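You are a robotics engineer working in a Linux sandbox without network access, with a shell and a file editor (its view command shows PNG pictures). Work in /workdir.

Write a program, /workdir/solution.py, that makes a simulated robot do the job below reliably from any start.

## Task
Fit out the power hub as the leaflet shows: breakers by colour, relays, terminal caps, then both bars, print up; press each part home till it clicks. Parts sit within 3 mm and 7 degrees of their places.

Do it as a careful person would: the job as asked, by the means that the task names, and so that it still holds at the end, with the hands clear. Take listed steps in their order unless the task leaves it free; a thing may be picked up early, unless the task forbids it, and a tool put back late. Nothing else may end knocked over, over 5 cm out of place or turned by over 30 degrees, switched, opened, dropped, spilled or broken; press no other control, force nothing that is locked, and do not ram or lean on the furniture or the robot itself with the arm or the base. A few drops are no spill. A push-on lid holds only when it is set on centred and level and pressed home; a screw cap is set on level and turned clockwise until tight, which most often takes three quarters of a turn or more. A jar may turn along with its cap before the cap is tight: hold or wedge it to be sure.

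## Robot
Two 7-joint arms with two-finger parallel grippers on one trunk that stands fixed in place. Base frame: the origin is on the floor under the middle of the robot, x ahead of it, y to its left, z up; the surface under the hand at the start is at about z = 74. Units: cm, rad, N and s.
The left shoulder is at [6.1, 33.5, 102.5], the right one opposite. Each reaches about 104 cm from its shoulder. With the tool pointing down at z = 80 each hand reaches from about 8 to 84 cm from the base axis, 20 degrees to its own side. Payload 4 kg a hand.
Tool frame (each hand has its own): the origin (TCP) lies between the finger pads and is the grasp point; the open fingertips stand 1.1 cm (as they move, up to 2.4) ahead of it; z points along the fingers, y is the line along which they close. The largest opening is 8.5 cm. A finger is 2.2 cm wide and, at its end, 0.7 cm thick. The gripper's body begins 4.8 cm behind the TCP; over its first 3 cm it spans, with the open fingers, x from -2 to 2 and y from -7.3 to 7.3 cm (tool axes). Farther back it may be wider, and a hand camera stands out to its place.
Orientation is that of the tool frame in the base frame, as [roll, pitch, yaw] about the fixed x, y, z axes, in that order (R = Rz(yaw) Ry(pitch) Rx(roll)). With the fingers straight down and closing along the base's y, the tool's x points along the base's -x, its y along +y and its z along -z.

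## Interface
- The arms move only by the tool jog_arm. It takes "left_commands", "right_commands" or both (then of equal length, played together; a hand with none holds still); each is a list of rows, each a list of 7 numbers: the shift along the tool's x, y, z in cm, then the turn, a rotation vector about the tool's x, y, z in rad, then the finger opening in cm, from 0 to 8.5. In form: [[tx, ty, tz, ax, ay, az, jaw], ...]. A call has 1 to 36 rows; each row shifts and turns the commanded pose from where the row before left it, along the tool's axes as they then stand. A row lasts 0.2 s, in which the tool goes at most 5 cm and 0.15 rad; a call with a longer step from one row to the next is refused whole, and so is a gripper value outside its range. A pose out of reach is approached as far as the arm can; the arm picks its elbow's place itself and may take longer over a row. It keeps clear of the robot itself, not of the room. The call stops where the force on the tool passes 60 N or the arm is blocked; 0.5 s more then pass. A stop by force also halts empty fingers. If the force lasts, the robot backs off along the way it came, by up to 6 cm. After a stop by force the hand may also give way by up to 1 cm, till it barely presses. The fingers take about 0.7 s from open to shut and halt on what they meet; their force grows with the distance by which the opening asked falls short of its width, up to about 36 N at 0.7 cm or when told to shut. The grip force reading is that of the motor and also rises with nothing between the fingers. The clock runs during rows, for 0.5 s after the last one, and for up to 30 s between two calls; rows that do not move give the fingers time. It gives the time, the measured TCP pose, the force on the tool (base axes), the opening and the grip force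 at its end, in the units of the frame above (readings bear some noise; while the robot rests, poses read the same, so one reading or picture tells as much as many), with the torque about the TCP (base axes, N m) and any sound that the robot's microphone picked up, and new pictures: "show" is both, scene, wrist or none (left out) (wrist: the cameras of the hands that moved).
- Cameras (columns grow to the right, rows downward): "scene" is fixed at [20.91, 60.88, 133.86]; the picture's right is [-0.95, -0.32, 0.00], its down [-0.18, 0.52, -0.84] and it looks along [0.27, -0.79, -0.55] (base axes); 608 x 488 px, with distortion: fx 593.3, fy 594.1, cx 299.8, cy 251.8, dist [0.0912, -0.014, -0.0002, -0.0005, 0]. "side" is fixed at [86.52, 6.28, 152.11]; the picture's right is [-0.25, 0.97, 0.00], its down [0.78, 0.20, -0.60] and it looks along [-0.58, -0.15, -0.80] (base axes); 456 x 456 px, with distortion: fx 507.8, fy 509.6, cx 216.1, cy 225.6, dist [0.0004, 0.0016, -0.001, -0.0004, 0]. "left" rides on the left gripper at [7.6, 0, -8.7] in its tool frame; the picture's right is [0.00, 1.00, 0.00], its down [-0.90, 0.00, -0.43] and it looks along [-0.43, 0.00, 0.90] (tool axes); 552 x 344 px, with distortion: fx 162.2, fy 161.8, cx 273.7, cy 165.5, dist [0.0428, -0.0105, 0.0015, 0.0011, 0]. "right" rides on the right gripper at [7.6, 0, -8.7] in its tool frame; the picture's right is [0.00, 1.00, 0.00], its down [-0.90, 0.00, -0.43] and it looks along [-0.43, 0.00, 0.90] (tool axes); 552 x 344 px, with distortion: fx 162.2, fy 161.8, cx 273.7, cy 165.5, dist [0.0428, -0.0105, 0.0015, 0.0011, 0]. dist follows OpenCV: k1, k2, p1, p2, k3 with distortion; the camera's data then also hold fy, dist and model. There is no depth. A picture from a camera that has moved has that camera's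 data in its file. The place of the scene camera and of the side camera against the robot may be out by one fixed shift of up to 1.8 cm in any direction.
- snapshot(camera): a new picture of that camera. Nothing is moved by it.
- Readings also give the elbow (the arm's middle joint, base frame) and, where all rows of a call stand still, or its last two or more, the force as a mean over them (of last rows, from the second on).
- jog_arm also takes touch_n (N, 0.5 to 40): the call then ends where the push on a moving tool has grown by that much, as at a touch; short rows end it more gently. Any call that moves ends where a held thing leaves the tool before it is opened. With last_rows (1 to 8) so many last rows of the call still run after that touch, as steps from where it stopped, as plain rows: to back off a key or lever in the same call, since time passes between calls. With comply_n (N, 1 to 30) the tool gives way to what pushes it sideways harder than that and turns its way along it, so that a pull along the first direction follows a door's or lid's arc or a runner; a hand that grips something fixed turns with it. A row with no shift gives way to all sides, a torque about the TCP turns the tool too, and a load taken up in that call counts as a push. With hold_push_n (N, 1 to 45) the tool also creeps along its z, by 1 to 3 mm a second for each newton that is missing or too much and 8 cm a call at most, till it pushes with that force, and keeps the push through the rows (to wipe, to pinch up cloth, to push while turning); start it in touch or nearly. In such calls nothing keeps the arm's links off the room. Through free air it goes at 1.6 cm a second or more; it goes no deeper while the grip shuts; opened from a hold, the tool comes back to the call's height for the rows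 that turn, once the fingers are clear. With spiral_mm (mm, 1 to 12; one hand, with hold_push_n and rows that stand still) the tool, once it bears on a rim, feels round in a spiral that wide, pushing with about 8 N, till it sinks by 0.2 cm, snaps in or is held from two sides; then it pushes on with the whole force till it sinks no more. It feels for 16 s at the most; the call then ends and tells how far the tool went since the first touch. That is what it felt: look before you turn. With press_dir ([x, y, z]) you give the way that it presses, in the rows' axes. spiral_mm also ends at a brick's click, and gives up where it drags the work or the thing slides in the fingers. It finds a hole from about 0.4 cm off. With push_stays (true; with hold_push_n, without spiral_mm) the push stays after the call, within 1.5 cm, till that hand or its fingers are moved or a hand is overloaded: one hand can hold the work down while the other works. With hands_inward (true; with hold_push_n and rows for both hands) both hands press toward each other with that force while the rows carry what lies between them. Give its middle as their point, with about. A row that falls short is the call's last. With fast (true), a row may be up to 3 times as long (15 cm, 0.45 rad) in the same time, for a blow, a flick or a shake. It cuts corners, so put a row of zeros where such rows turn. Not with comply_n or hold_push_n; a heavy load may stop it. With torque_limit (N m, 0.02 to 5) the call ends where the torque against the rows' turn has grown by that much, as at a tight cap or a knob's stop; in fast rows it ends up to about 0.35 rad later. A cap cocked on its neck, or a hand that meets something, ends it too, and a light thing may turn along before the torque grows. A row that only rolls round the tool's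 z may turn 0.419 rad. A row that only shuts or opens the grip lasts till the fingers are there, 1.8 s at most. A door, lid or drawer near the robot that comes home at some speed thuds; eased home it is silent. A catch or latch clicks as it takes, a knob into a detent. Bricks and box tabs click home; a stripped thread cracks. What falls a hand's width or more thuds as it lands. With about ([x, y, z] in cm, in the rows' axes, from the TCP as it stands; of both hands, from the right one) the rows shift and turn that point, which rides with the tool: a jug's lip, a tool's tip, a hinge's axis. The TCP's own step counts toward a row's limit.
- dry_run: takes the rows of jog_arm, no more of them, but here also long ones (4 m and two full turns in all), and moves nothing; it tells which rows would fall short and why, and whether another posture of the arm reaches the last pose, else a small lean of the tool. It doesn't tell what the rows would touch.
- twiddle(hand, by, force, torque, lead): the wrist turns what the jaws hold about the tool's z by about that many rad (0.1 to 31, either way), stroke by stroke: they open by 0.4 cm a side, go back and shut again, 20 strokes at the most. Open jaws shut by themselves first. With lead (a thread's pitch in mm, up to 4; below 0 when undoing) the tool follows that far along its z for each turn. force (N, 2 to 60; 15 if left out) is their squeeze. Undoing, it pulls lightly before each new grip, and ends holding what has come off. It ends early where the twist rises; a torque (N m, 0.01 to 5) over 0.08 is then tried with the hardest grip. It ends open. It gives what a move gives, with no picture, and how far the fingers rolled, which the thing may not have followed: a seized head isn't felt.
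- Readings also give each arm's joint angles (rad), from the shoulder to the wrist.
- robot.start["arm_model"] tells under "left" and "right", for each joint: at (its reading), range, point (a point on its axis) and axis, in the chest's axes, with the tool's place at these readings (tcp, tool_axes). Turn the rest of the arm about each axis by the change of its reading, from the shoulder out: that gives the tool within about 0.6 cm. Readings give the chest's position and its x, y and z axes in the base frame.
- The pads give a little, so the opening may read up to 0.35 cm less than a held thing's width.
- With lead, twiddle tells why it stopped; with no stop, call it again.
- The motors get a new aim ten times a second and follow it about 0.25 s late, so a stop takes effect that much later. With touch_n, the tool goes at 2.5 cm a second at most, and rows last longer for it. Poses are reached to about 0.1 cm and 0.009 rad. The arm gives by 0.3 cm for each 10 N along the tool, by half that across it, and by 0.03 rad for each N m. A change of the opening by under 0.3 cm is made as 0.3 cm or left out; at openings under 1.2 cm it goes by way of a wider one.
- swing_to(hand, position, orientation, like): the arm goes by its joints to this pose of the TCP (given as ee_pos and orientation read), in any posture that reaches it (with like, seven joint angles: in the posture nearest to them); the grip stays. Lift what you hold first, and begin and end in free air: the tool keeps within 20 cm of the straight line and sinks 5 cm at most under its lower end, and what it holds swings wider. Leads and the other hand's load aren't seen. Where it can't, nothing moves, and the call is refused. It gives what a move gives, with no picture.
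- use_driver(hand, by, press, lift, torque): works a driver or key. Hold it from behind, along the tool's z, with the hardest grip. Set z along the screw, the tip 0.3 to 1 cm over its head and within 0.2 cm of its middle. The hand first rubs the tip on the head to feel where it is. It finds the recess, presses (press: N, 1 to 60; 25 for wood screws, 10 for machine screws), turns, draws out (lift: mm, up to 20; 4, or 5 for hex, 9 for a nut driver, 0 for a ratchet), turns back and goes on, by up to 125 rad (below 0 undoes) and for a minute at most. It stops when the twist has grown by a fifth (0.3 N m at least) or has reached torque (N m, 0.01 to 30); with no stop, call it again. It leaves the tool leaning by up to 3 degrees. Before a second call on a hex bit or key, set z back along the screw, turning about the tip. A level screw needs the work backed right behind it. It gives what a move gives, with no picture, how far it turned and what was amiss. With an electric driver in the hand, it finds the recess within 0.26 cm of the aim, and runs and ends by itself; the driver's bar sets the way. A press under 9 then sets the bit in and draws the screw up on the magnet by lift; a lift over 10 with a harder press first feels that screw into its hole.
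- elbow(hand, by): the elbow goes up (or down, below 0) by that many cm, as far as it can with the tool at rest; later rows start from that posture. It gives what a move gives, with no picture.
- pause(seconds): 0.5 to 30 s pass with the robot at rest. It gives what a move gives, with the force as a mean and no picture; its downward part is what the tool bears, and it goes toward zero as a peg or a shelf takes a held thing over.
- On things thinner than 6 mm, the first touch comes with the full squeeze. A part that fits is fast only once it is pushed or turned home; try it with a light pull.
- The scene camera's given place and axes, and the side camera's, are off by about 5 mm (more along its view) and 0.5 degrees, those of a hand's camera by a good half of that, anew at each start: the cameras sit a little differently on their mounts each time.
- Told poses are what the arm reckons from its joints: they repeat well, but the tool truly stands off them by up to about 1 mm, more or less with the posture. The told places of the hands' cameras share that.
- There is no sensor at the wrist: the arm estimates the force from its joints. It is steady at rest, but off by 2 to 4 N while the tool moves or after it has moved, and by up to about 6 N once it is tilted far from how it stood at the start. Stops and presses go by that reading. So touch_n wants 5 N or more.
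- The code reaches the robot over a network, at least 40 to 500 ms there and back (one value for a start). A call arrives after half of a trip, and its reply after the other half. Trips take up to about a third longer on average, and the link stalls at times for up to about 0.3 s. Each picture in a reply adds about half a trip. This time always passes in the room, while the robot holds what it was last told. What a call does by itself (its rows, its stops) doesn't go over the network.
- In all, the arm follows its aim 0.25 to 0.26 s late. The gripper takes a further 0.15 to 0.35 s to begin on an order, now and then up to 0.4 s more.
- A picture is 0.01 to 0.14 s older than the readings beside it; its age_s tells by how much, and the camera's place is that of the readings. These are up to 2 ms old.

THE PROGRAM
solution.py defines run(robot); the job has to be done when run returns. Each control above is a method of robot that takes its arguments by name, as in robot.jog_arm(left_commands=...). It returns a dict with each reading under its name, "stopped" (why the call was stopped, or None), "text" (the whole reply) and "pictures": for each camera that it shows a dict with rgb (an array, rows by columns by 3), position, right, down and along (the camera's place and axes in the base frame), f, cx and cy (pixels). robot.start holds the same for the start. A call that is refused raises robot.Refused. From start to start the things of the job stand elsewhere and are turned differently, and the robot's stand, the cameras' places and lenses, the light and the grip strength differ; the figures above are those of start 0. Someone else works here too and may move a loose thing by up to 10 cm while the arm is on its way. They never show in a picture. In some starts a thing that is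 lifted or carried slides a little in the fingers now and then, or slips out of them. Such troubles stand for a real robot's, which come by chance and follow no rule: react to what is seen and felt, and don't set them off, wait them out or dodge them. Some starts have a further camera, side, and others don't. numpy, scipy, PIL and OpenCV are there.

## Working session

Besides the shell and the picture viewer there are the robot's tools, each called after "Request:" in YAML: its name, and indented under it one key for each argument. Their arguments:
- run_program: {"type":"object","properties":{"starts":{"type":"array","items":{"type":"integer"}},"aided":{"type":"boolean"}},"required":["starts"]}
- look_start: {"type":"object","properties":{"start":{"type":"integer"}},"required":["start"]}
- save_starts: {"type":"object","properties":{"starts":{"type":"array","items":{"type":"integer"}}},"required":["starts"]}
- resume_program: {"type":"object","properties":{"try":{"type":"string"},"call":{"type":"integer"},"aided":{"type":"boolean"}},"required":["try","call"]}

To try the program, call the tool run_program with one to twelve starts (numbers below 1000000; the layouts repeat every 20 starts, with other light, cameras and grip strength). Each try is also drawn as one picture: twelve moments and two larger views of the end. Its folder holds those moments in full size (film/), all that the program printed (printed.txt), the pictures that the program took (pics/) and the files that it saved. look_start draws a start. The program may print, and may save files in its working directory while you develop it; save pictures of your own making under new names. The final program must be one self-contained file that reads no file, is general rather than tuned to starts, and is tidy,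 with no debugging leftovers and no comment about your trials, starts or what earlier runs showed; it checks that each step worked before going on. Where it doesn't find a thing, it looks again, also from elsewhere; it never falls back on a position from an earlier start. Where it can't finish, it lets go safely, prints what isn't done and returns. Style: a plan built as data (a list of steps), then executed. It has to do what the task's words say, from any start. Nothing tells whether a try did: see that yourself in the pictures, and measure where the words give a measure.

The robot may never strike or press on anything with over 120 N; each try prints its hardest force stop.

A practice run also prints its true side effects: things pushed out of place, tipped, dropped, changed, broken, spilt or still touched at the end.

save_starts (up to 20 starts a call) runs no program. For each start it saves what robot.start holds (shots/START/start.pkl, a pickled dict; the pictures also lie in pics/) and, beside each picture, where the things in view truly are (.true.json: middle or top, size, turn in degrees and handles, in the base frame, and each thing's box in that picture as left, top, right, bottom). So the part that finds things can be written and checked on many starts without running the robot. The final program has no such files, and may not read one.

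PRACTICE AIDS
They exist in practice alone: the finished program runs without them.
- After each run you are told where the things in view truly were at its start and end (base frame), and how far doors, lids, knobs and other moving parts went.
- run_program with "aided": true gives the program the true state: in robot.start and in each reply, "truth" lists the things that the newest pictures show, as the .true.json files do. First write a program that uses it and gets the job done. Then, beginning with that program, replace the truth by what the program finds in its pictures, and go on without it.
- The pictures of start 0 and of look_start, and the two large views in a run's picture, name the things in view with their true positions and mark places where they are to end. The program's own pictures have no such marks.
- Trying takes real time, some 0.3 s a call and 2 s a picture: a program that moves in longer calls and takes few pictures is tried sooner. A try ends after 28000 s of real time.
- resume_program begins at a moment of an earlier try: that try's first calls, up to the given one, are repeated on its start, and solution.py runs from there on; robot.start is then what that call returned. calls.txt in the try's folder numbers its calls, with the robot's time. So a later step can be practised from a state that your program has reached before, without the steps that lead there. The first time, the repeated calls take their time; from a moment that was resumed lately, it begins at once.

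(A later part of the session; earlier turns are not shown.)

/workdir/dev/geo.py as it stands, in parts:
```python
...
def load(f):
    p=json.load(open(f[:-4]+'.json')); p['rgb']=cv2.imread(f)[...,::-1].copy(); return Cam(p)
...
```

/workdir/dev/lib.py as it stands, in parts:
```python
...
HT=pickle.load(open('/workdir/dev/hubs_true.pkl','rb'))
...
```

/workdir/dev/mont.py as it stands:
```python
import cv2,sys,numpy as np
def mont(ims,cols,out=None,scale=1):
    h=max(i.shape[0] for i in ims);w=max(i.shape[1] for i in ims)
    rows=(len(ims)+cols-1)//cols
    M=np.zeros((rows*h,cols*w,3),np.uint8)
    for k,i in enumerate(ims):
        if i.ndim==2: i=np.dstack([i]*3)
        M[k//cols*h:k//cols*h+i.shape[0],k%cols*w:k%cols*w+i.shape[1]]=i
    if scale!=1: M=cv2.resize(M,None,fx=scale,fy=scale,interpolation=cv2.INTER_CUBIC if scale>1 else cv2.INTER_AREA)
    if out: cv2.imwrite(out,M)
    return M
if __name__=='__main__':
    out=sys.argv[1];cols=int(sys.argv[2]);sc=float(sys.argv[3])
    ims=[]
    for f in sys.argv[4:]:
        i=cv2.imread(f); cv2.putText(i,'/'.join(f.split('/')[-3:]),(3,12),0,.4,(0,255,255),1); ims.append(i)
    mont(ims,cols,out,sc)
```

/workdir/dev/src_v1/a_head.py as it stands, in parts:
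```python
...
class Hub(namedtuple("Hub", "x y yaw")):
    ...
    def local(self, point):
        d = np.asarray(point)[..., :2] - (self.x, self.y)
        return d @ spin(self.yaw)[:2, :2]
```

```bash
cd /workdir; cat src/d_arm.py
```

```text
# ------------------------------------------------------------------ the arms

TIP = 2.4                               # from the TCP to the ends of the fingers
FINGER_HALF = 1.1
CAMERA = np.array([7.6, 0.0, -8.7])     # in the tool's frame
GAZE = np.array([-0.154, 0.0, 0.988])   # toward the middle of what the camera sees past the fingers
SHOULDER = np.array([6.1, 33.5, 102.5])
WRIST = 31.0                            # from the TCP back to the wrist
REACH = (28.0, 71.5)                    # from the shoulder to the wrist
TWIST = (0.15, 5.3)                     # what the last joint allows, from the arm's own bearing
CRUISE = 87.0                           # height of the TCP at which a held part clears everything
WIDE = 8.5
ELBOW_OUT = (-0.8, 0.45, -0.9, 1.6, 0.4, 1.4, 2.5)     # joint angles; the two arms mirror each other


class Trouble(Exception):
    """A step didn't work."""


class Pose(namedtuple("Pose", "at yaw lean")):
    """The tool's pose; yaw counts whole turns, lean tips the fingers ahead about their closing line."""

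    @property
    def axes(self):
        return Rotation.from_euler("ZY", (self.yaw, -self.lean)).as_matrix() * (-1, 1, -1)

    def place(self, points):
        return self.at + np.asarray(points) @ self.axes.T

    def shifted(self, by):
        return self._replace(at=self.at + by)

    def at_height(self, z):
        return self._replace(at=np.r_[self.at[:2], z])


def pose_with(tool_point, place, yaw, lean):
    """The pose that puts a point of the tool at a place."""
    return Pose(place - Pose(np.zeros(3), yaw, lean).place(tool_point), yaw, lean)


class Arm:
    def __init__(self, robot, hand):
        self.robot, self.hand = robot, hand
        self.side = 1 if hand == "left" else -1
        self.shoulder = robot.start["chest position"] + SHOULDER * (1, self.side, 0)
        self.fix, self.white = np.zeros(6), np.ones(3)
        self.hub = self.deck_pattern = None
        self.reply, self.jaw, self.yaw = robot.start, WIDE, 0.0
        self.heard, self.parked = [], False

    def reading(self, name):
        return np.asarray(self.reply[f"{self.hand}_{name}"], float)

    @property
    def axes(self):
        return Rotation.from_euler("xyz", self.reading("orientation")).as_matrix()

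    @property
    def pose(self):
        axes = self.axes
        yaw = self.yaw + wrap(np.arctan2(-axes[0, 1], axes[1, 1]) - self.yaw)
        return Pose(self.reading("ee_pos"), yaw, np.arcsin(axes[:, 2] @ spin(yaw)[:, 0]))

    @property
    def gap(self):
        return float(self.reading("finger_gap"))

    @property
    def force(self):
        return self.reading("mean force" if f"{self.hand}_mean force" in self.reply else "contact_force")

    def reachable(self, pose):
        """The pose with its yaw wound as the wrist can take it, or None if the arm can't get there."""
        wrist = pose.place((0, 0, -WRIST)) - self.shoulder
        raised = wrist + UP * max(CRUISE - pose.at[2], 0)
        bearing = np.arctan2(wrist[1], wrist[0])
        twist = (self.side * (pose.yaw - bearing)) % (2 * np.pi)
        if np.linalg.norm(wrist) < REACH[0] or np.linalg.norm(raised) > REACH[1] or not TWIST[0] <= twist <= TWIST[1]:
            return None
        return pose._replace(yaw=bearing + self.side * twist)

    def viewpoint(self, target, distance, yaw, gaze=GAZE):
        """A pose in reach from which the camera sees the target, with about this yaw."""
        for more in (0.0, 0.3, 0.6, 0.9):
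            for lean in (0.0, 0.1, -0.1, 0.2, -0.2, 0.3, -0.3, 0.4, -0.4, 0.5):
                pose = self.reachable(pose_with(CAMERA + distance * np.array(gaze), target, self.side * (yaw + more), lean))
                if pose and pose.at[2] > CRUISE - 2.5:
                    return pose
        return None

    def play(self, rows, **options):
        for first in range(0, len(rows), 36):
            last = first + 36 >= len(rows)
            chunk = [[*map(float, row[:6]), float(min(row[6], WIDE))] for row in rows[first:first + 36]]
            extras = {k: x for k, x in options.items() if last or k != "show"}
            self.reply = self.robot.jog_arm(**{f"{self.hand}_commands": chunk}, **extras)
            self.heard += re.findall(r"snap|pop|click|thud", "".join(re.findall(r"heard:.*", self.reply["text"])))
            if self.reply["stopped"]:
                break
        return self.reply["stopped"]

    def still(self, count=1):
        return [[0, 0, 0, 0, 0, 0, self.jaw]] * count

    def step(self, by, pace=4.5):
        """Rows that shift the tool's aim by a vector of the base frame."""
        count = max(int(np.ceil(np.linalg.norm(by) / pace)), 1)
        return [[*(np.asarray(by) @ self.axes / count), 0, 0, 0, self.jaw]] * count

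    def within_reach(self, pose):
        """The pose, shifted level toward or from the shoulder as far as the arm needs."""
        wrist = pose.place((0, 0, -WRIST)) - self.shoulder
        level = np.linalg.norm(wrist[:2])
        least, most = np.sqrt(np.maximum((np.array(REACH) + (-0.6, 0.6)) ** 2 - wrist[2] ** 2, 1.0))
        return pose.shifted(np.r_[wrist[:2] * (np.clip(level, least, most) / level - 1), 0])

    def path(self, poses, pace=4.5):
        """Rows from where the tool stands through the poses, with a rest at each."""
        start, rows = self.pose, []
        at, axes = start.at, self.axes
        for end in poses:
            shift_by, yaw_by, lean_by = (b - a for a, b in zip(start, end))
            count = int(np.ceil(max(np.linalg.norm(shift_by) / pace, (abs(yaw_by) + abs(lean_by)) / 0.135, 1)))
            for share in np.arange(1, count + 1) / count:
                ahead = Pose(start.at + share * shift_by, start.yaw + share * yaw_by, start.lean + share * lean_by)
                ahead = self.within_reach(ahead) if share < 1 else ahead
                parts = int(np.linalg.norm(ahead.at - at) // 4.9) + 1
                twist = Rotation.from_matrix(axes.T @ ahead.axes).as_rotvec() / parts
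                for k in range(parts):
                    turned = axes @ Rotation.from_rotvec(k * twist).as_matrix()
                    rows.append([*((ahead.at - at) @ turned / parts), *twist, self.jaw])
                at, axes = ahead.at, ahead.axes
            rows += self.still()
            start = end
        return rows

    def swing(self, goal):
        """Go to the goal by the joints, into the posture with the elbow up and out."""
        orientation = Rotation.from_matrix(goal.axes).as_euler("xyz")
        self.reply = self.robot.swing_to(hand=self.hand, position=goal.at.tolist(), orientation=orientation.tolist(),
                                         like=list(ELBOW_OUT))
        self.yaw = goal.yaw

    def move(self, *poses, pace=4.5, **options):
        rows, begun = self.path(poses, pace), self.pose.yaw
        stopped = self.play(rows, **options)
        self.yaw = poses[-1].yaw if not stopped else self.yaw_by_wrist(begun)
        return stopped

    def yaw_by_wrist(self, near):
        """The yaw, with its whole turns, after a move that was cut short."""
        self.yaw = near
        pose = self.pose
        wrist = pose.place((0, 0, -WRIST)) - self.shoulder
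        middle = np.arctan2(wrist[1], wrist[0]) + self.side * np.mean(TWIST)
        return middle + wrap(pose.yaw - middle)

    def travel(self, goal, **options):
        """Go up, across and down to the goal."""
        here = self.pose
        near = np.linalg.norm((goal.at - here.at)[:2]) < 1.0 and abs(goal.yaw - here.yaw) < 0.2
        way = [] if near else [end.at_height(CRUISE) for end in (here, goal) if end.at[2] < CRUISE - 0.5]
        stopped = self.move(*way, goal, **options)
        if stopped:
            raise Trouble(f"the {self.hand} arm was stopped: {stopped}")
        if np.linalg.norm(self.pose.at - goal.at) > 1.5:
            raise Trouble(f"the {self.hand} arm fell short of its goal")

    def settle(self, goal, within=0.05):
        """Take up what the arm still lacks of the goal; it runs a little past each aim."""
        for _ in range(4):
            here = self.pose
            lack = goal.at - here.at
            if np.abs(lack / (1, 1, 2)).max() < within and abs(goal.yaw - here.yaw) < 0.006:
                return
            self.move(goal.shifted(-np.clip(0.55 * lack, -0.045, 0.045)))

    def open_to(self, jaw):
        self.jaw = jaw
        self.play(self.still(2))

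    def view(self):
        """The picture that came with the last move, else a new one."""
        pictures = self.reply.get("pictures") or {}
        if self.hand not in pictures:
            pictures = self.robot.snapshot(camera=self.hand)["pictures"]
        return View(pictures[self.hand], self.fix, self.white)


# ------------------------------------------------------------------ choosing a grip

Grip = namedtuple("Grip", "cost arm part pick put width")
ROOM_TO_TAKE, ROOM_TO_LET_GO = 1.0, 0.5     # opening beyond the part's width
LEAN_COST = 12.0


def box_of(part):
    return Box(part.centre, part.axes, np.array(part.kind.size) / 2)


def hub_boxes(hub):
    def box(u, v, half, top):
        return Box(hub.point(u, v, (TABLE + top) / 2), spin(hub.yaw), np.r_[half, (top - TABLE) / 2])

    posts = [box(u, BAR_V + end, (r, r), top) for u in (NEAR, FAR) for end in (-BAR_HOLE, BAR_HOLE)
             for r, top in ((0.55, DECK + 2.3), (0.3, DECK + 3.2))]
    return posts + [box(0, 0, HUB_HALF, DECK), box(0, 0, PLATE_HALF, PLATE), box(0, BAR_V, (6.3, 5.9), DECK - 0.4)]


def seated(hub, seat):
    return upright(seat.colour, hub.point(seat.u, seat.v), KIND_OF[seat.colour].home, hub.yaw)


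def hand_points(gap):
    """Points on the fingers and the camera, in the tool's frame."""
    profile = ((0, 0.7), (0.5, 0.85), (1.0, 1.03), (1.5, 1.25), (2.0, 1.43), (2.5, 1.52), (3.5, 1.7), (5, 3), (7, 4.5))
    fingers = [(x, side * (gap / 2 + share * thick), TIP - height) for height, thick in profile
               for x in (-FINGER_HALF, -0.55, 0, 0.55, FINGER_HALF) for side in (-1, 1) for share in (0, 0.5, 1)]
    return np.array(fingers + [CAMERA + (x, y, 2.3) for x in (-2.5, 0, 2.5) for y in (-3, -1, 1, 3)])


def clearance(points, boxes):
    least = np.inf
    for box in boxes:
        beyond = np.abs((points - box.centre) @ box.axes) - box.half
        least = min(least, (np.linalg.norm(np.maximum(beyond, 0), axis=1) + np.minimum(beyond.max(1), 0)).min())
    return least


def grip_pose(part, heading, lean, offset):
    """The pose in which the fingers hold an upright part, offset along it from its middle."""
    depth = part.kind.bite - FINGER_HALF * abs(np.sin(lean))
    return pose_with((0, 0, TIP), part.top - depth * UP + offset * spin(heading)[:, 0], heading, lean)


def grips(arm, part, goal, obstacles):
    """The ways in which the arm can take an upright part and lead it to its goal."""
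    kind, half_turns = part.kind, (0, np.pi)
    if kind is CAP:
        around = np.arange(12) * np.pi / 6
        choices = [(around, around, kind.size[1], 0.0)]
    else:
        turns = {BREAKER: (0,), RELAY: (0, 1), BAR: (1,)}[kind]
        offsets = (0, 1.5, -1.5, 3, -3, 4.5, -4.5, 6, -6) if kind is BAR else (0,)
        choices = [([part.yaw + k * np.pi / 2 + h for h in half_turns],
                    [goal.yaw + k * np.pi / 2 + h for h in half_turns], kind.size[1 - k], offset)
                   for k in turns for offset in offsets]
    led_in = goal._replace(centre=goal.centre + UP * (kind.mouth - kind.home - kind.enter))

    def best_end(body, headings, lean, offset, points):
        near = [box for box in obstacles if np.linalg.norm(box.centre - body.centre) < 20 + box.half.max()]
        ends = []
        for pose in filter(None, (arm.reachable(grip_pose(body, heading, lean, offset)) for heading in headings)):
            room = clearance(pose.place(points), near)
            if room > -0.05:
                across = max(-arm.side * pose.at[1], 0)
                ends.append((5 * ramp(room, 0.7, 0.0) + 0.2 * abs(pose.yaw) + 0.008 * across ** 2, pose))
        return min(ends, key=lambda end: end[0], default=None)

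    for lean in sorted(np.arange(-0.5, 0.51, 0.05).round(2), key=abs):
        for taking, leaving, width, offset in choices:
            put = best_end(led_in, leaving, lean, offset, hand_points(width + ROOM_TO_LET_GO))
            pick = put and best_end(part, taking, lean, offset, hand_points(width + ROOM_TO_TAKE))
            if pick:
                yield Grip(pick[0] + put[0] + LEAN_COST * abs(lean) + 0.4 * abs(offset), arm, part, pick[1], put[1], width)


def in_hand(grip, pose):
    """The part in the tool's frame, once the fingers have centred and squared it."""
    part = grip.part
    square = 0.0 if part.kind is CAP else wrap(pose.yaw - part.yaw, np.pi / 2)
    return Part(part.colour, (part.centre - pose.at) @ pose.axes * (1, 0, 1), pose.axes.T @ spin(square) @ part.axes)


def leading_pose(pose, part, goal):
    """The tool's pose that has the part, held as it is seen, upright and led into its goal."""
    kind = part.kind
    heading = spin(pose.yaw)[:, 0]
    yaw = pose.yaw + (0.0 if kind is CAP else wrap(goal.yaw - part.yaw, np.pi))
    lean = pose.lean + np.arcsin(part.axes[:, 2] @ heading)
    foot = np.array([0, 0, -kind.size[2] / 2 - kind.blades])
    target = goal.place(foot) + UP * (kind.mouth - kind.home - kind.enter)
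    return pose_with((part.place(foot) - pose.at) @ pose.axes, target, yaw, lean)
```

```bash
cd /workdir; cat src/e_job.py; cat dev/build.py dev/harness.py dev/collect.py
```

```text
# ------------------------------------------------------------------ the job

PARKED = np.array([42.0, 41.0, 105.0])
LOOKOUTS = ((57, 0), (69, 0), (46, 0), (60, 14), (60, -14))
HUB_VIEWS = ((0.0, 17), (0.9, 24), (1.6, 17), (3.1, 19))        # yaw, distance
BENCH_VIEWS = ((-19, 14), (-4, 19))                             # u, and v to the arm's own side
LOOK = 4.5                                                      # height of the last look over a grip
HOPS = ((0, 0), (0, 0.14), (0, -0.14), (0.22, 0), (-0.22, 0), (0.2, 0.15), (-0.2, -0.15), (0.2, -0.15),
        (-0.2, 0.15), (0, 0.3), (0, -0.3), (0.42, 0), (-0.42, 0))
HARDEST_PRESS = 48.0


class Job:
    def __init__(self, robot):
        self.arms = [Arm(robot, "left"), Arm(robot, "right")]
        self.hub = self.active = None
        self.robot = robot  #dev
        self.loose, self.racks, self.fitted = [], [], []

    # -- taking turns

    def stand_ready(self):
        for arm in self.arms:
            arm.swing(Pose(PARKED * (1, arm.side, 1), arm.side * 0.5, 0.0))
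            print("ready", arm.reading("joint angles"), arm.pose.at)  #dev
            arm.parked = True

    def park(self, arm):
        if not arm.parked:
            arm.travel(Pose(PARKED * (1, arm.side, 1), arm.side * np.clip(arm.side * arm.pose.yaw, 0.5, 3.2), 0.0))
            arm.parked = True

    def use(self, arm):
        for other in self.arms:
            if other is not arm:
                self.park(other)
        self.active, arm.parked = arm, False

    def look(self, arm, target, distance, yaw=0.0):
        pose = arm.viewpoint(target, distance, yaw)
        if pose is None:
            return None
        self.use(arm)
        arm.travel(pose, show="wrist")
        return arm.view()

    # -- getting to know the bench

    def find_hub(self):
        for arm in self.arms:
            for x, y in LOOKOUTS:
                view = self.look(arm, np.array([x, y, DECK]), 37)
                if view:
                    hub, count = max((lock_on_hub(view, guess) for guess in guess_hub(view)), key=lambda lock: lock[1])
                    print("hub", np.round(hub, 2), count)  #dev
                    if count >= 12:
                        view = self.look(arm, hub.point(0, 0), 22) or view
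                        near = [Hub(*hub.point(0, v)[:2], hub.yaw) for v in (0, -2.4, 2.4)]
                        hub, count = max((lock_on_hub(view, guess) for guess in near), key=lambda lock: lock[1])
                        print("  close", np.round(hub, 2), count)  #dev
                        if count >= 18:
                            self.hub = hub
                            return
        raise Trouble("the hub wasn't found")

    def calibrate(self, index):
        """Learn how a hand's camera sits, and what the deck looks like to it."""
        arm = self.arms[index]
        views = [self.look(arm, self.hub.point(0, 0), distance, yaw) for yaw, distance in HUB_VIEWS]
        pictures = [view.picture for view in views if view]
        found = calibrate(pictures, self.hub)
        if found is None:
            raise Trouble(f"the {arm.hand} camera's views of the hub don't agree")
        arm.fix, arm.hub = found
        self.hub = arm.hub
        views = [View(picture, arm.fix) for picture in pictures]
        arm.white = deck_white(views, arm.hub)
        marks = np.ma.masked_invalid([deck_marks(view, arm.hub) for view in views])
        arm.deck_pattern = np.ma.median(marks, 0).filled(0).astype(np.float32)
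        print("cal", arm.hand, arm.fix.round(3), np.round(arm.hub, 3), arm.white.round(2))  #dev

    def wanted(self, colour):
        return [seat for group in LEAFLET for seat in group if seat.colour == colour and seat not in self.fitted]

    def note_parts(self, view):
        """Add what the view shows to the list of loose parts."""
        for colour in filter(self.wanted, KIND_OF):
            for score, part in find_parts(view, colour, self.hub):
                if score < 0.3 or (np.abs(self.hub.local(part.centre)) < PLATE_HALF).all():
                    continue
                worth = score * ramp(np.linalg.norm(part.centre - view.origin), 90, 25)
                same = [old for old in self.loose
                        if old.part.colour == colour and np.linalg.norm(old.part.centre - part.centre) < 2.0]
                if all(old.worth < worth for old in same):
                    self.loose = [old for old in self.loose if not any(old is x for x in same)]
                    self.loose.append(Sighting(worth, part))

    def survey(self, index):
        arm = self.arms[index]
        for u, v in BENCH_VIEWS:
            view = self.look(arm, self.hub.point(u, arm.side * v, RACK), 27)
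            if view:
                self.note_parts(view)
        self.racks = [Box(np.r_[part.centre[:2], (TABLE + RACK) / 2], part.axes, np.array([2.2, 2.9, (RACK - TABLE) / 2]))
                      for colour in KIND_OF for part in self.candidates(colour) if part.kind.blades]
        print("loose", " ".join(f"{x.part.colour[:3]}:{x.worth:.2f}:{x.part.centre[0]:.1f},{x.part.centre[1]:.1f},{np.degrees(x.part.yaw):.0f}" for x in sorted(self.loose, key=lambda x: (x.part.colour, -x.worth))))  #dev

    def candidates(self, colour):
        ranked = sorted((seen for seen in self.loose if seen.part.colour == colour), key=lambda seen: -seen.worth)
        return [seen.part for seen in ranked[:len(self.wanted(colour))]]

    def forget(self, part):
        self.loose = [seen for seen in self.loose if seen.part is not part]

    def obstacles(self, but=None):
        parts = [part for colour in KIND_OF for part in self.candidates(colour) if part is not but]
        parts += [seated(self.hub, seat) for seat in self.fitted]
        return hub_boxes(self.hub) + self.racks + [box_of(part) for part in parts]

    # -- taking a part

    def best_grip(self, part, seat):
        best, obstacles = None, self.obstacles(but=part)
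        for arm in self.arms:
            for grip in grips(arm, part, seated(self.hub, seat), obstacles):
                grip = grip._replace(cost=grip.cost + (0.3 * abs(grip.pick.yaw - arm.yaw) if arm is self.active else 1.5))
                if best and LEAN_COST * abs(grip.pick.lean) > best.cost:
                    break
                if not best or grip.cost < best.cost:
                    best = grip
        return best

    def choose(self, seat):
        """The part for this seat that leaves the other seats of its colour parts in reach."""
        parts = self.candidates(seat.colour)
        if not parts:
            raise Trouble(f"no {seat.colour} part is in sight")
        seats = [seat] + [other for other in self.wanted(seat.colour) if other != seat][:len(parts) - 1]
        table = [[self.best_grip(part, other) for part in parts] for other in seats]
        order = linear_sum_assignment([[grip.cost if grip else 99.0 for grip in row] for row in table])[1]
        if not table[0][order[0]]:
            raise Trouble(f"no {seat.colour} part can be gripped")
        return table[0][order[0]]

    def approach(self, seat):
        """Bring a hand over a part for the seat and see from there how it stands."""
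        grip = self.choose(seat)
        for _ in range(4):
            arm, stance = grip.arm, grip.pick.shifted(LOOK * UP)
            self.use(arm)
            arm.jaw = grip.width + ROOM_TO_TAKE
            arm.travel(stance, show="wrist")
            score, part = look_closely(arm.view(), grip.part)
            print(f"  look {arm.hand} {score:.2f} moved {(part.centre - grip.part.centre).round(2)} {np.degrees(part.yaw - grip.part.yaw):.1f} at {part.centre.round(2)} yaw {np.degrees(part.yaw):.1f}")  #dev
            self.forget(grip.part)
            if score < 0.3:
                raise Trouble(f"the {seat.colour} part isn't where it was")
            self.loose.append(Sighting(1 + score, part))
            grip = self.best_grip(part, seat)
            if grip is None:
                raise Trouble(f"the {seat.colour} part can't be gripped")
            if grip.arm is arm and np.linalg.norm((grip.pick.at - stance.at)[:2]) < 1.0 and (
                    abs(grip.pick.yaw - stance.yaw) < 0.2):
                break
        return grip

    def take(self, grip):
        arm = grip.arm
        arm.jaw = grip.width + ROOM_TO_TAKE
        arm.travel(grip.pick.shifted((grip.part.kind.bite + 1.5) * UP))
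        if arm.move(grip.pick, pace=0.6, touch_n=10):
            raise Trouble("the fingers met something on the way down")
        arm.settle(grip.pick, within=0.07)
        arm.open_to(0.0)
        print(f"  grip gap {arm.gap} off {(arm.pose.at - grip.pick.at).round(2)} F {arm.force} lean {grip.pick.lean} yaw {grip.pick.yaw:.2f}>{grip.put.yaw:.2f} cost {grip.cost:.1f}")  #dev
        if abs(arm.gap - grip.width) > 0.25:
            raise Trouble(f"the fingers closed to {arm.gap} cm instead of {grip.width}")
        self.forget(grip.part)
        held = in_hand(grip, arm.pose)
        if arm.move(arm.pose.shifted(2.0 * UP), pace=0.7):
            raise Trouble("the part didn't come up")
        return held

    # -- putting it in

    def line_up(self, grip, held, seat):
        """Carry the part over its seat; the pose that leads it in, from how both are seen there."""
        arm, kind = grip.arm, held.kind
        arm.travel(grip.put.shifted((kind.enter + 1.0) * UP), show="wrist")
        view, here = arm.view(), arm.pose
        expected = Part(held.colour, here.at + arm.axes @ held.centre, arm.axes @ held.axes)
        part, agreeing = look_at_held(view, expected, arm.axes)
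        known, seen = match_marks(view, arm.hub, arm.deck_pattern, SLITS + PRINTS)
        hub, count = shifted_hub(arm.hub, known, seen, (seat.u, seat.v)) if len(known) >= 4 else (arm.hub, 0)
        print(f"  held {agreeing:.2f} shift {((part.centre - expected.centre) @ arm.axes).round(2)} turn {(Rotation.from_matrix(part.axes @ expected.axes.T).as_rotvec() @ arm.axes).round(3)} marks {count}/{len(known)} {(hub.point(seat.u, seat.v) - arm.hub.point(seat.u, seat.v))[:2].round(2)} {hub.yaw - arm.hub.yaw:.3f}")  #dev
        return leading_pose(here, part, seated(hub if count >= 4 else arm.hub, seat))

    def lead_in(self, arm, put, kind):
        """Lower the held part into its seat, feeling round for it if it stands on the rim."""
        mouth = put.at[2] + kind.enter
        for hop in HOPS:
            above = put.at_height(mouth + 0.3).shifted(spin(self.hub.yaw) @ np.r_[hop, 0])
            arm.settle(above)
            aim, by = mouth - arm.pose.at[2], arm.pose.at[2] - put.at[2]
            while by:
                if arm.play(arm.step(-by * UP, pace=0.3) + arm.still(3)):
                    raise Trouble("the part was stopped on its way in")
                aim, depth = aim + by, mouth - arm.pose.at[2]
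                print(f"  lead {hop} aim {aim:.2f} depth {depth:.2f} off {(arm.pose.at - above.at)[:2].round(2)} F {arm.force}")  #dev
                if depth > kind.enter - 0.15:
                    if aim > kind.enter + 0.1 and "snap" not in arm.heard:
                        arm.play(arm.step((aim - kind.enter) * UP, pace=0.25))
                    return
                by = 0.45 if aim - depth < (1.4 if depth > 0.2 else 0.75) else 0.0
            arm.play(arm.step((aim + 0.3) * UP, pace=0.5))
        raise Trouble("the part didn't find its seat")

    def bear_down(self, arm, home):
        """Push down, harder and harder till the part clicks, and ease off; home is the TCP's height then."""
        aim = arm.pose.at[2]
        log = []  #dev
        for beyond in (0.3, 0.85, 1.4, 1.85, 2.2, 2.45, 2.65):
            stopped = arm.play(arm.step((home - beyond - aim) * UP, pace=0.45) + arm.still(2))
            aim = home - beyond
            log.append(f"{arm.pose.at[2] - home:.2f}/{arm.force[2]:.0f}")  #dev
            if stopped or "snap" in arm.heard or arm.force[2] > HARDEST_PRESS or arm.pose.at[2] < home - 0.45:
                break
        print("  press", *log, arm.heard, stopped or "", f"lean {arm.pose.lean:.2f}")  #dev
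        return [] if stopped else arm.step((arm.pose.at[2] - aim) * UP, pace=0.9)

    def let_go(self, arm, width, kind):
        arm.jaw = width + ROOM_TO_LET_GO
        arm.play(arm.still(2) + arm.step((kind.bite + 0.8) * UP, pace=0.6))

    def pressing_pose(self, seat):
        """An arm, and its pose with the shut fingertips on the middle of the seated part."""
        part, obstacles, points = seated(self.hub, seat), self.obstacles(), hand_points(0.0)
        options = []
        for arm in self.arms:
            top = seated(arm.hub, seat).top
            for lean in np.arange(-0.5, 0.51, 0.05):
                edge = (np.clip(lean / 0.1, -1, 1) * (FINGER_HALF - 0.2), 0, TIP)
                for yaw in part.yaw + np.arange(4) * np.pi / 2:
                    pose = arm.reachable(pose_with(edge, top, yaw, lean))
                    if pose and clearance(pose.place(points) + 0.4 * UP, obstacles) > 0.15:
                        away = abs(pose.yaw - arm.pose.yaw) + (0 if arm is self.active else 5)
                        options.append((LEAN_COST * abs(lean) + 2 * away, arm, pose))
        if not options:
            raise Trouble("the part can't be pressed")
        return min(options, key=lambda option: option[0])[1:]

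    def press(self, seat):
        """Press on the part, harder and harder till it clicks; whether it did."""
        arm, pose = self.pressing_pose(seat)
        self.use(arm)
        arm.jaw = 0.0
        arm.travel(pose.shifted(1.6 * UP))
        arm.heard.clear()
        ease_off = self.bear_down(arm, pose.at[2])
        arm.play(ease_off + arm.step(1.5 * UP))
        return "snap" in arm.heard

    def fit(self, seat):
        print("==", seat)  #dev
        grip = self.approach(seat)
        arm, kind = grip.arm, grip.part.kind
        held = self.take(grip)
        put = self.line_up(grip, held, seat)
        arm.heard.clear()
        self.lead_in(arm, put, kind)
        if kind is RELAY and "snap" not in arm.heard:
            arm.play(self.bear_down(arm, put.at[2] + kind.enter - kind.mouth + kind.home) + arm.still())
        self.let_go(arm, grip.width, kind)
        print("  heard", arm.heard) if "pop" in arm.heard else None  #dev
        clicked = "snap" in arm.heard and "pop" not in arm.heard
        self.fitted.append(seat)
        if not clicked and not self.press(seat):
            print("  NO CLICK")  #dev

    def recover(self):
        arm = self.active
        self.robot.snapshot(camera=arm.hand)  #dev
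        print('recover', arm.jaw, arm.gap)  #dev
        if arm.jaw == 0 and arm.gap > 0.5:
            arm.move(arm.pose.at_height(92), show="both")  #dev
            return False
        arm.jaw = max(arm.gap + ROOM_TO_LET_GO, 1.5)
        arm.move(arm.pose.at_height(max(arm.pose.at[2], CRUISE)), show="both")
        self.loose = []
        for index in (0, 1) if arm is self.arms[0] else (1, 0):
            self.survey(index)
        return True

    def withdraw(self):
        for arm in self.arms:
            self.park(arm)


def make_plan():
    plan = [("stand ready", Job.stand_ready, ()), ("find the hub", Job.find_hub, ())]
    for index, side in enumerate(("left", "right")):
        plan.append((f"sight the hub with the {side} camera", Job.calibrate, (index,)))
        plan.append((f"find the parts on the {side}", Job.survey, (index,)))
    for seat in (seat for group in LEAFLET for seat in group):
        row = "near" if seat.u == NEAR else "far"
        plan.append((f"fit the {seat.colour} {KIND_OF[seat.colour].name} at {seat.v} in the {row} row", Job.fit, (seat,)))
    return plan + [("take the hands away", Job.withdraw, ())]


def run(robot):
    job, plan = Job(robot), make_plan()
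    for done, (name, action, arguments) in enumerate(plan):
        for attempt in range(3):
            try:
                action(job, *arguments)
                break
            except Trouble as trouble:
                print(f"Could not {name}: {trouble}")
                if attempt == 2 or not job.recover():
                    return
    print("The hub is fitted out.")
import glob,sys
src=''.join(open(f).read() for f in sorted(glob.glob('/workdir/src/[a-z]_*.py')))
if sys.argv[1]=='final': src=''.join(l for l in src.splitlines(True) if not l.rstrip().endswith('#dev'))
else:
    src+=open('/workdir/dev/harness.py').read()
    for extra in sys.argv[2:]: src+=open(f'/workdir/dev/{extra}.py').read()
compile(src,'s','exec'); open('/workdir/solution.py','w').write(src); print(len(src.splitlines()),'lines')


import pickle as _pickle, traceback as _tb
_run = run
class _Spy:
    def __init__(s, robot):
        s._r = robot; s.start = robot.start; s.Refused = robot.Refused; s.log = []; s.n = 0; s.last = robot.start; s.rel = None; s.p = np.zeros(3)
        s.known = [(x['name'], np.array(x['centre'])) for x in robot.start.get('truth', [])]
    def __getattr__(s, name):
        def call(**k):
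            r = getattr(s._r, name)(**k); s.n += 1
            s.log.append((s.n, name, k, {a: b for a, b in r.items() if a != 'pictures'}))
            if 'clock' in r: s.last = r
            odd = [x for x in r['text'].split('\n') if not x.startswith(('left_', 'right_', 'chest', 'clock', 'left joints', 'right joints', 'heard: snap', 'truth'))]
            if r.get('stopped') or (odd and name == 'jog_arm' and not r.get('pictures')): print('    !', s.n, r.get('stopped'), odd[:3])
            if r.get('truth') and name == 'jog_arm':
                hand = 'left' if 'left_commands' in k else 'right'
                from scipy.spatial.transform import Rotation as _R
                tcp = np.array(r[hand + '_ee_pos']); ax = _R.from_euler('xyz', r[hand + '_orientation']).as_matrix()
                p = tcp + 3 * ax[:, 2]
                t = min(r['truth'], key=lambda t: np.linalg.norm(np.array(t['centre']) - p) - 3 * ('bar' in t['name'] and abs(r[hand + '_finger_gap'] - 1.7) < 0.3))
                rel = (np.array(t['centre']) - tcp) @ ax
                if r[hand + '_gripper_force'] > 15 and r[hand + '_finger_gap'] > 0.5:
                    if s.rel is None: s.rel = (rel, t['tilt'])
                    elif np.abs(rel - s.rel[0]).max() > 0.17 or abs(t['tilt'] - s.rel[1]) > 2:
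                        print('    SLID', s.n, t['name'], (rel - s.rel[0]).round(2), 'tilt', t['tilt'], 'yaw', t['yaw']); s.rel = (rel, t['tilt'])
                else: s.rel = None
                now = [(x['name'], np.array(x['centre']), x) for x in r['truth']]
                for nm, c, x in now:
                    if s.known and not any(nm == a and np.linalg.norm(c - b) < 0.5 for a, b in s.known) and not (s.rel is not None and x is t) and np.linalg.norm(c - s.p) > 2.5:
                        print('    MOVED', s.n, nm, x['centre'], x['yaw'], 'tilt', x['tilt'], 'tcp', tcp)
                    s.known.append((nm, c)) if not any(nm == a and np.linalg.norm(c - b) < 0.5 for a, b in s.known) else 0
                s.p = p
            return r
        return call
def run(robot):
    import sys
    spy = _Spy(robot); out = sys.stdout; sys.stdout = open('log.txt', 'w')
    try: _run(spy)
    except Exception: print(_tb.format_exc())
    finally:
        _pickle.dump(spy.log, open('log.pkl', 'wb')); sys.stdout.close(); sys.stdout = out
        print(''.join(l[:160].rstrip() + '\n' for l in open('log.txt') if l.startswith(('Could', 'The hub', 'Not', 'Trace')) or 'NO CLICK' in l or 'Error' in l)[-700:], 'calls', spy.n, 'clock', spy.last['clock'])

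def _run(robot):
    job = Job(robot); rng = np.random.default_rng(int(abs(robot.start['left_ee_pos'][0]) * 1000))
    for name, action, args in make_plan()[:6]: action(job, *args)
    a = job.arms[0]
    r = robot.dry_run(left_commands=[[0, 0, 5, 0, 0, 0, 2], [0, 0, 0, 0, 0.9, 0, 2], [0, 0, 100, 0, 0, 0, 2]]); print('DRY', r)
    r = robot.dry_run(left_commands=[[0, 0, 5, 0, 0, 0, 2]]); print('DRY', r)
    seats = [s for g in LEAFLET for s in g]; dropped = []; index = []
    for seat in seats:
        try:
            if KIND_OF[seat.colour] is BREAKER and rng.random() < 0.55:
                job.fit(seat); continue
            grip = job.approach(seat); arm = grip.arm
            job.take(grip)
            before = robot.last['truth']
            here, goal = arm.pose, grip.put
            rows = arm.path([here.at_height(CRUISE), goal.at_height(CRUISE)])
            k = rng.integers(1, len(rows))
            rows = rows[:max(k - 1, 1)] + [r[:6] + [grip.width + 1.2] for r in rows[max(k - 1, 1):k + 2]]
            arm.play(rows); arm.jaw = 0.0; arm.yaw = arm.yaw_by_wrist(here.yaw)
            robot.pause(seconds=2.5)
            arm.move(arm.pose.at_height(92), show='both')
            after = robot.last['truth']
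            nm = {'blue': 'relay', 'white': 'retaining bar'}.get(seat.colour, seat.colour)
            new = [t for t in after if t['name'].startswith(nm)]
            t = max(new, key=lambda t: min([np.linalg.norm(np.subtract(t['centre'], b['centre'])) for b in before if b['name'] == t['name']] or [99]))
            print('DROP', t, 'from', here.at.round(1), k, len(rows))
            target = np.array(t['centre'])
            if target[2] < 73: continue
            ns = []
            for arm in sorted(job.arms, key=lambda arm: -arm.side * target[1]):
                poses = [arm.viewpoint(target, 93.4 - target[2], 0.0, g) for g in ((-0.45, 0, 1), (-0.15, 0.8, 1), (0.25, 0, 1), (-0.15, -0.8, 1))]
                poses = [p for p in poses if p]
                if len(poses) >= 3:
                    job.use(arm); arm.jaw = 0.0
                    for p in poses: arm.travel(p, show='wrist'); ns.append(robot.n)
                    job.look(arm, target + np.r_[rng.uniform(-8, 8, 2), 0], 27); ns.append(robot.n)
                    break
            index.append(dict(colour=seat.colour, truth=t, calls=ns, fitted=[tuple(s) for s in job.fitted], loose=[tuple(x.part) for x in job.loose if x.worth > 0.5], racks=[tuple(b) for b in job.racks]))
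        except Trouble as e:
            print('Could not', seat, e)
            arm = job.active; arm.jaw = 3.5; arm.move(arm.pose.at_height(90))
    _pickle.dump(index, open('index.pkl', 'wb'))
    print('The hub', len(index))
```

```bash
cd /workdir; ls shots | head -30 | tr '\n' ' '; ls runs | tail -20 | tr '\n' ' '; cat dev/lib.py dev/t13.py dev/fallen.py; python3 - <<'E'
import json,glob
f=sorted(glob.glob('/workdir/shots/0/**/*.true.json',recursive=True)); print(f)
seen={}
for x in f:
    d=json.load(open(x))
    for t in (d if isinstance(d,list) else d.get('things',d)):
        seen[(t['name'],tuple(t['centre']))]={k:v for k,v in t.items() if k!='box'}
for k in sorted(seen): print(seen[k])
E
```

```text
0 1 10 11 12 13 14 15 16 17 18 19 2 3 4 5 6 7 8 9 012_start0 012_start10 012_start11 012_start12 012_start14 012_start19 012_start2 012_start21 012_start24 012_start44 012_start6 012_start7 013_start101 013_start103 013_start106 013_start108 013_start111 013_start113 013_start116 013_start118 import glob,json,pickle,cv2,numpy as np,time,sys
src=''.join(open(f).read() for f in sorted(glob.glob('/workdir/src/[a-z]_*.py')))
exec(compile(src,'sol','exec'))
from mont import mont
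np.set_printoptions(precision=3,suppress=True,linewidth=160)
def pic(f):
    p=json.load(open(f[:-4]+'.json')); p['rgb']=cv2.imread(f)[...,::-1].copy(); return p
HT=pickle.load(open('/workdir/dev/hubs_true.pkl','rb'))
def draw(v,parts,zoom=5,r=45,cols=((0,255,0),(255,0,255),(255,255,0)),tint=None):
    c=v.project(parts[0].centre).round().astype(int)
    im=v.picture['rgb'][...,::-1] if tint is None else np.dstack([(tint*255).astype(np.uint8)]*3)
    M=np.array([[zoom,0,-(c[0]-r)*zoom+(zoom-1)/2],[0,zoom,-(c[1]-r)*zoom+(zoom-1)/2]],float)
    o=cv2.warpAffine(np.ascontiguousarray(im),M,(2*r*zoom,)*2,flags=cv2.INTER_CUBIC)
    for p,k in zip(parts,cols):
        for q in outline(v,p,.1)[1]: cv2.circle(o,tuple(int(round(x)) for x in M@np.r_[q,1]),1,k,-1)
    return o
COL={'relay':'blue','retaining bar':'white'}
col=lambda t:COL.get(t['name'],t['name'].split()[0])
class Run:
    def __init__(s,d):
        import re,os
        s.d=d; s.L={n:(name,k,r) for n,name,k,r in pickle.load(open(d+'/log.pkl','rb'))}
        s.start=int(re.search(r'start(\d+)',d).group(1)); s.hub0=Hub(*HT[s.start%20],0); s.cal={}
        s.pics={int(os.path.basename(f).split('_')[0]):f for f in sorted(glob.glob(d+'/pics/*.png')) if 'left' in f or 'right' in f}; s.pics.pop(0,None)
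        s.pics=dict(zip([n for n,(name,k,r) in s.L.items() if k.get('show') or name=='snapshot'],[s.pics[n] for n in sorted(s.pics)]))
        txt=open(d+('/log.txt' if os.path.exists(d+'/log.txt') else '/printed.txt')).read()
        for h in('left','right'):
            m=re.search(r'cal %s \[(.*?)\] \[(.*?)\] \[(.*?)\]'%h,txt,re.S)
            if m: f,hb,w=[np.array(g.split(),float) for g in m.groups()]; s.cal[h]=(f,w,Hub(*hb))
    def hand(s,n): return 'left' if 'left' in s.pics[n] else 'right'
    def view(s,n): return View(pic(s.pics[n]),*s.cal.get(s.hand(n),(np.zeros(6),np.ones(3)))[:2])
    def reply(s,n):
        while 'clock' not in s.L[n][2]: n-=1
        return s.L[n][2]
    def tool(s,n):
        r=s.reply(n);h=s.hand(n); return np.array(r[h+'_ee_pos']),Rotation.from_euler('xyz',r[h+'_orientation']).as_matrix()
    def holding(s,n): return s.reply(n)[s.hand(n)+'_gripper_force']>15 and s.reply(n)[s.hand(n)+'_finger_gap']>.5
    def near(s,n,drop=3):
        p=s.tool(n)[0]-[0,0,drop]; t=min(s.L[n][2]['truth'],key=lambda t:np.linalg.norm(np.array(t['centre'])-p)); return t,np.linalg.norm(np.array(t['centre'])-p)
    def part(s,n,t):
        c=col(t); off=np.r_[np.array(s.cal[s.hand(n)][2][:2])-s.hub0[:2],0]
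        return Part(c,np.array(t['centre'])+off+[0,0,KIND_OF[c].blades/2],spin(np.radians(t['yaw'])+np.pi/2))
from fallen import *
rng=np.random.default_rng(0); tiles=[]
sel=sys.argv[1].split(',')
for c in cases(sys.argv[2] if len(sys.argv)>2 else '../runs/013_*'):
    if c['colour'] not in sel and c['id'] not in sel: continue
    R=c['R']; t=c['truth']; views=[R.view(n) for n in c['calls'][:-1]]; hub=R.cal[R.hand(c['calls'][0])][2]
    off=np.r_[np.array(hub[:2])-R.hub0[:2],0]; tc=np.array(t['centre'])+off
    known=[seated(hub,Seat(*s)) for s in c['fitted']]+[p for p in (Part(*x) for x in c['loose']) if np.linalg.norm(p.centre-tc)>1.5 and p.kind.blades]
    for v in views:
        for p in known:
            if p.colour==c['colour']: v.cover(p.place(p.corners()))
    boxes=hub_boxes(hub)+[box_of(p) for p in known]+[Box(*b) for b in c['racks']]
    t0=time.time(); sc,p=locate(views,c['colour'],tc+np.r_[rng.uniform(-2,2,2),0],boxes)
    if p is None: print(c['id'],c['colour'],'NONE'); continue
    err=p.place((0,0,-p.kind.blades/2))-tc; tilt=np.degrees(np.arccos(np.clip(p.axes[2,2],-1,1)))
    bad=np.linalg.norm(err)>.3 or abs(tilt-t['tilt'])>8
    print(c['id'],c['colour'][:3],locate.log,err.round(2),f"tilt {tilt:.0f}/{t['tilt']}",right_way_round.log,f'{time.time()-t0:.1f}s','BAD' if bad else '')
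    if bad or c['id'] in sel:
        for v in (views*2)[:4]:
            r=90 if p.kind is BAR else 40
            o=cv2.resize(draw(v,[p],zoom=3,r=r),(160,160)); cv2.putText(o,c['id'],(3,14),0,.45,(255,255,255)); tiles.append(o)
if tiles:
    while len(tiles)%8: tiles.append(tiles[0]*0)
    cv2.imwrite('../v/a.png',np.vstack([np.hstack(tiles[i:i+8]) for i in range(0,len(tiles),8)]))
from lib import *
def cases(pat='../runs/013_*'):
    for d in sorted(glob.glob(pat)):
        try: I=pickle.load(open(d+'/index.pkl','rb'))
        except FileNotFoundError: continue
        R=Run(d)
        for k,c in enumerate(I):
            if not c['calls']: continue
            T=[t for t in R.L[c['calls'][-2]][2]['truth'] if t['name']==c['truth']['name']]
            if T: 
                t=min(T,key=lambda t:np.linalg.norm(np.subtract(t['centre'],c['truth']['centre'])))
                c['truth']=t
            c['R']=R; c['id']=f"{R.start}.{k}"; yield c
if __name__=='__main__':
    tiles=[]
    for c in cases():
        if c['colour'] in sys.argv[1].split(','):
            R=c['R']
            for n in (c['calls'][:-1]+[c['calls'][-1]])[:4]:
                o=draw(R.view(n),[Part('orange',np.array(c['truth']['centre']),np.eye(3))],zoom=3,r=27,cols=())
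                cv2.putText(o,f"{c['id']} t{c['truth']['tilt']}",(3,14),0,.45,(255,255,255)); tiles.append(o)
    tiles=tiles[int(sys.argv[2])*4:int(sys.argv[3])*4]
    while len(tiles)%8: tiles.append(tiles[0]*0)
    cv2.imwrite('../v/a.png',np.vstack([np.hstack(tiles[i:i+8]) for i in range(0,len(tiles),8)]))
['/workdir/shots/0/pics/000_left.true.json', '/workdir/shots/0/pics/000_right.true.json', '/workdir/shots/0/pics/000_scene.true.json', '/workdir/shots/0/pics/000_side.true.json']
{'name': 'black terminal cap', 'centre': [32.1, -16.9, 75.0], 'size': [2.2, 2.2, 2.0], 'yaw': 157.0, 'tilt': 0, 'foot_top_z': [74.0, 76.0]}
{'name': 'green breaker', 'centre': [32.4, -27.3, 76.4], 'size': [0.9, 2.9, 3.4], 'yaw': 0.0, 'tilt': 0, 'foot_top_z': [74.7, 78.1]}
{'name': 'green breaker', 'centre': [36.4, -27.3, 76.4], 'size': [0.9, 2.9, 3.4], 'yaw': 0.0, 'tilt': 0, 'foot_top_z': [74.7, 78.1]}
{'name': 'green breaker', 'centre': [42.0, 16.9, 76.4], 'size': [0.9, 2.9, 3.4], 'yaw': 1.0, 'tilt': 0, 'foot_top_z': [74.7, 78.1]}
{'name': 'orange breaker', 'centre': [34.0, 16.7, 76.4], 'size': [0.9, 2.9, 3.4], 'yaw': 1.0, 'tilt': 0, 'foot_top_z': [74.7, 78.1]}
{'name': 'orange breaker', 'centre': [46.0, 16.9, 76.4], 'size': [0.9, 2.9, 3.4], 'yaw': 1.0, 'tilt': 0, 'foot_top_z': [74.7, 78.1]}
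{'name': 'orange breaker', 'centre': [48.4, -27.3, 76.4], 'size': [0.9, 2.9, 3.4], 'yaw': 0.0, 'tilt': 0, 'foot_top_z': [74.7, 78.1]}
{'name': 'orange breaker', 'centre': [50.0, 17.0, 76.4], 'size': [0.9, 2.9, 3.4], 'yaw': 1.0, 'tilt': 0, 'foot_top_z': [74.7, 78.1]}
{'name': 'red terminal cap', 'centre': [35.6, 9.2, 75.0], 'size': [2.2, 2.2, 2.0], 'yaw': -86.0, 'tilt': 0, 'foot_top_z': [74.0, 76.0]}
{'name': 'relay', 'centre': [54.0, -27.3, 76.5], 'size': [2.6, 2.6, 3.7], 'yaw': 0.0, 'tilt': 0, 'foot_top_z': [74.7, 78.4]}
{'name': 'relay', 'centre': [55.6, 17.1, 76.5], 'size': [2.6, 2.6, 3.7], 'yaw': 1.0, 'tilt': 0, 'foot_top_z': [74.7, 78.4]}
{'name': 'retaining bar', 'centre': [33.6, -3.8, 74.5], 'size': [15.8, 1.6, 1.0], 'yaw': -70.0, 'tilt': 0, 'foot_top_z': [74.0, 75.0]}
{'name': 'retaining bar', 'centre': [40.9, -8.6, 74.5], 'size': [15.8, 1.6, 1.0], 'yaw': -97.0, 'tilt': 0, 'foot_top_z': [74.0, 75.0]}
{'name': 'yellow breaker', 'centre': [38.0, 16.8, 76.4], 'size': [0.9, 2.9, 3.4], 'yaw': 1.0, 'tilt': 0, 'foot_top_z': [74.7, 78.1]}
{'name': 'yellow breaker', 'centre': [40.4, -27.3, 76.4], 'size': [0.9, 2.9, 3.4], 'yaw': 0.0, 'tilt': 0, 'foot_top_z': [74.7, 78.1]}
{'name': 'yellow breaker', 'centre': [44.4, -27.3, 76.4], 'size': [0.9, 2.9, 3.4], 'yaw': 0.0, 'tilt': 0, 'foot_top_z': [74.7, 78.1]}
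```

```bash
cd /workdir/dev; cat > t15.py <<'E'
from lib import *
import os
def truth(s):
    seen={}
    for x in sorted(glob.glob(f'/workdir/shots/{s}/pics/*.true.json')):
        d=json.load(open(x))
        for t in (d if isinstance(d,list) else d.get('things',d)): seen[(t['name'],tuple(t['centre']))]=t
    return list(seen.values())
if __name__=='__main__':
  for s in range(20):
    T=truth(s); h=Hub(*HT[s],0)
    out=[]
    for side in (1,-1):
        P=[t for t in T if ('breaker' in t['name'] or 'relay' in t['name']) and side*h.local(t['centre'])[1]>0]
        P.sort(key=lambda t:t['centre'][0])
        out.append(' '.join(f"{t['name'][0]}{h.local(t['centre'])[0]:.0f}" for t in P)+f" v{h.local(P[0]['centre'])[1]:.0f} y{P[0]['yaw']:.0f}")
    print(s,np.round(h[:2],1),' | '.join(out), {t['name'] for t in T if not any(k in t['name'] for k in('breaker','relay','cap','bar'))} or '')
E
python3 t15.py; cat leaf.py; ls ../runs/012_start0 ../runs/012_start0/film
```

```text
0 [52.5 -6. ] o-18 y-14 g-10 o-6 o-2 r3 v23 y1 | g-20 g-16 y-12 y-8 o-4 r2 v-21 y0 
1 [52.5 -1. ] o-16 y-12 g-9 o-5 o-2 r4 v29 y-24 | g-18 g-14 y-10 y-6 o-2 r3 v-21 y7 
2 [52.5 -6. ] o-20 y-16 g-12 o-8 o-4 r2 v20 y5 | g-20 g-16 y-12 y-8 o-4 r2 v-21 y-1 
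3 [52.5  4. ] o-21 y-17 g-13 o-9 o-5 r0 v22 y-5 | g-21 g-17 y-13 y-9 o-5 r1 v-22 y5 
4 [52.5  4. ] o-21 y-17 g-13 o-10 o-6 r-0 v27 y-17 | g-16 g-12 y-8 y-4 o-0 r5 v-15 y-16 
5 [57.5 -6. ] o-14 y-10 g-6 o-2 o2 r7 v26 y-16 | g-22 g-18 y-14 y-10 o-6 r-0 v-22 y6 
6 [62.5 -1. ] o-19 y-15 g-11 o-7 o-3 r2 v23 y-7 | g-18 g-14 y-10 y-6 o-2 r3 v-20 y4 
7 [62.5 -6. ] o-19 y-15 g-11 o-7 o-3 r2 v20 y6 | g-19 g-15 y-11 y-7 o-3 r3 v-19 y-1 
8 [67.5 -1. ] o-21 y-17 g-13 o-10 o-6 r-0 v22 y11 | g-18 g-14 y-10 y-6 o-2 r3 v-22 y4 
9 [62.5 -1. ] o-16 y-12 g-8 o-4 o0 r6 v21 y6 | g-22 g-18 y-14 y-10 o-6 r-0 v-22 y11 
10 [52.5 -1. ] o-13 y-10 g-6 o-2 o2 r7 v20 y19 | g-17 g-13 y-9 y-5 o-1 r5 v-21 y5 
11 [57.5  4. ] o-15 y-11 g-7 o-3 o1 r7 v22 y-5 | g-23 g-19 y-15 y-11 o-7 r-1 v-21 y-3 
12 [57.5 -6. ] o-20 y-16 g-12 o-8 o-4 r2 v22 y2 | g-17 g-13 y-9 y-5 o-1 r4 v-20 y-2 
13 [52.5 -6. ] o-16 y-12 g-8 o-4 o-0 r5 v27 y-9 | g-18 g-14 y-10 y-6 o-2 r4 v-22 y9 
14 [62.5 -6. ] o-14 y-10 g-6 o-2 o2 r8 v18 y-2 | g-22 g-18 y-14 y-10 o-6 r-0 v-20 y-8 
15 [52.5  4. ] o-19 y-15 g-11 o-7 o-3 r3 v21 y6 | g-19 g-15 y-11 y-7 o-3 r2 v-21 y0 
16 [72.5 -6. ] o-14 y-10 g-7 o-3 o1 r7 v23 y8 | g-22 g-19 y-15 y-11 o-7 r-1 v-15 y-13 
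17 [67.5 -6. ] o-14 y-10 g-6 o-2 o2 r7 v22 y11 | g-16 g-12 y-8 y-4 o-0 r5 v-20 y-1 
18 [62.5 -6. ] o-17 y-13 g-9 o-5 o-1 r5 v21 y7 | g-15 g-11 y-7 y-3 o1 r7 v-21 y0 
19 [62.5  4. ] o-17 y-13 g-9 o-6 o-2 r3 v28 y-25 | g-20 g-16 y-12 y-8 o-4 r2 v-21 y4 
from geo import *
from mont import mont
import glob
o=np.array([66.4,15.7,74.3]);u=np.array([-0.0747,-0.9972,0]);v=np.array([0.497,-0.037,0.866])
f=sorted(glob.glob('../runs/004_start0/pics/*right.png'))[1:]
ims=[]
for k,(a,h) in enumerate([(36,17),(26,17),(16,17),(6,17),(6,7),(16,7),(26,7),(36,7)]):
    c=load(f[k]); i=c.plane(o+u*(a-6.5)+v*(h+9),u,-v,13,15.5,0.028); ims.append(np.clip(i*1.4,0,255).astype(np.uint8)[...,::-1])
mont([ims[i] for i in (3,2,1,0,4,5,6,7)],4,'../v/a.png')
mont([cv2.imread(x) for x in f[8:]],3,'../v/b.png')
../runs/012_start0:
calls.txt
film
film.png
log.pkl
log.txt
pics
printed.txt
solution.py

../runs/012_start0/film:
00_0s.png
01_29s.png
02_55s.png
03_80s.png
04_103s.png
05_130s.png
06_178s.png
07_224s.png
08_279s.png
09_345s.png
10_435s.png
11_535s.png
```

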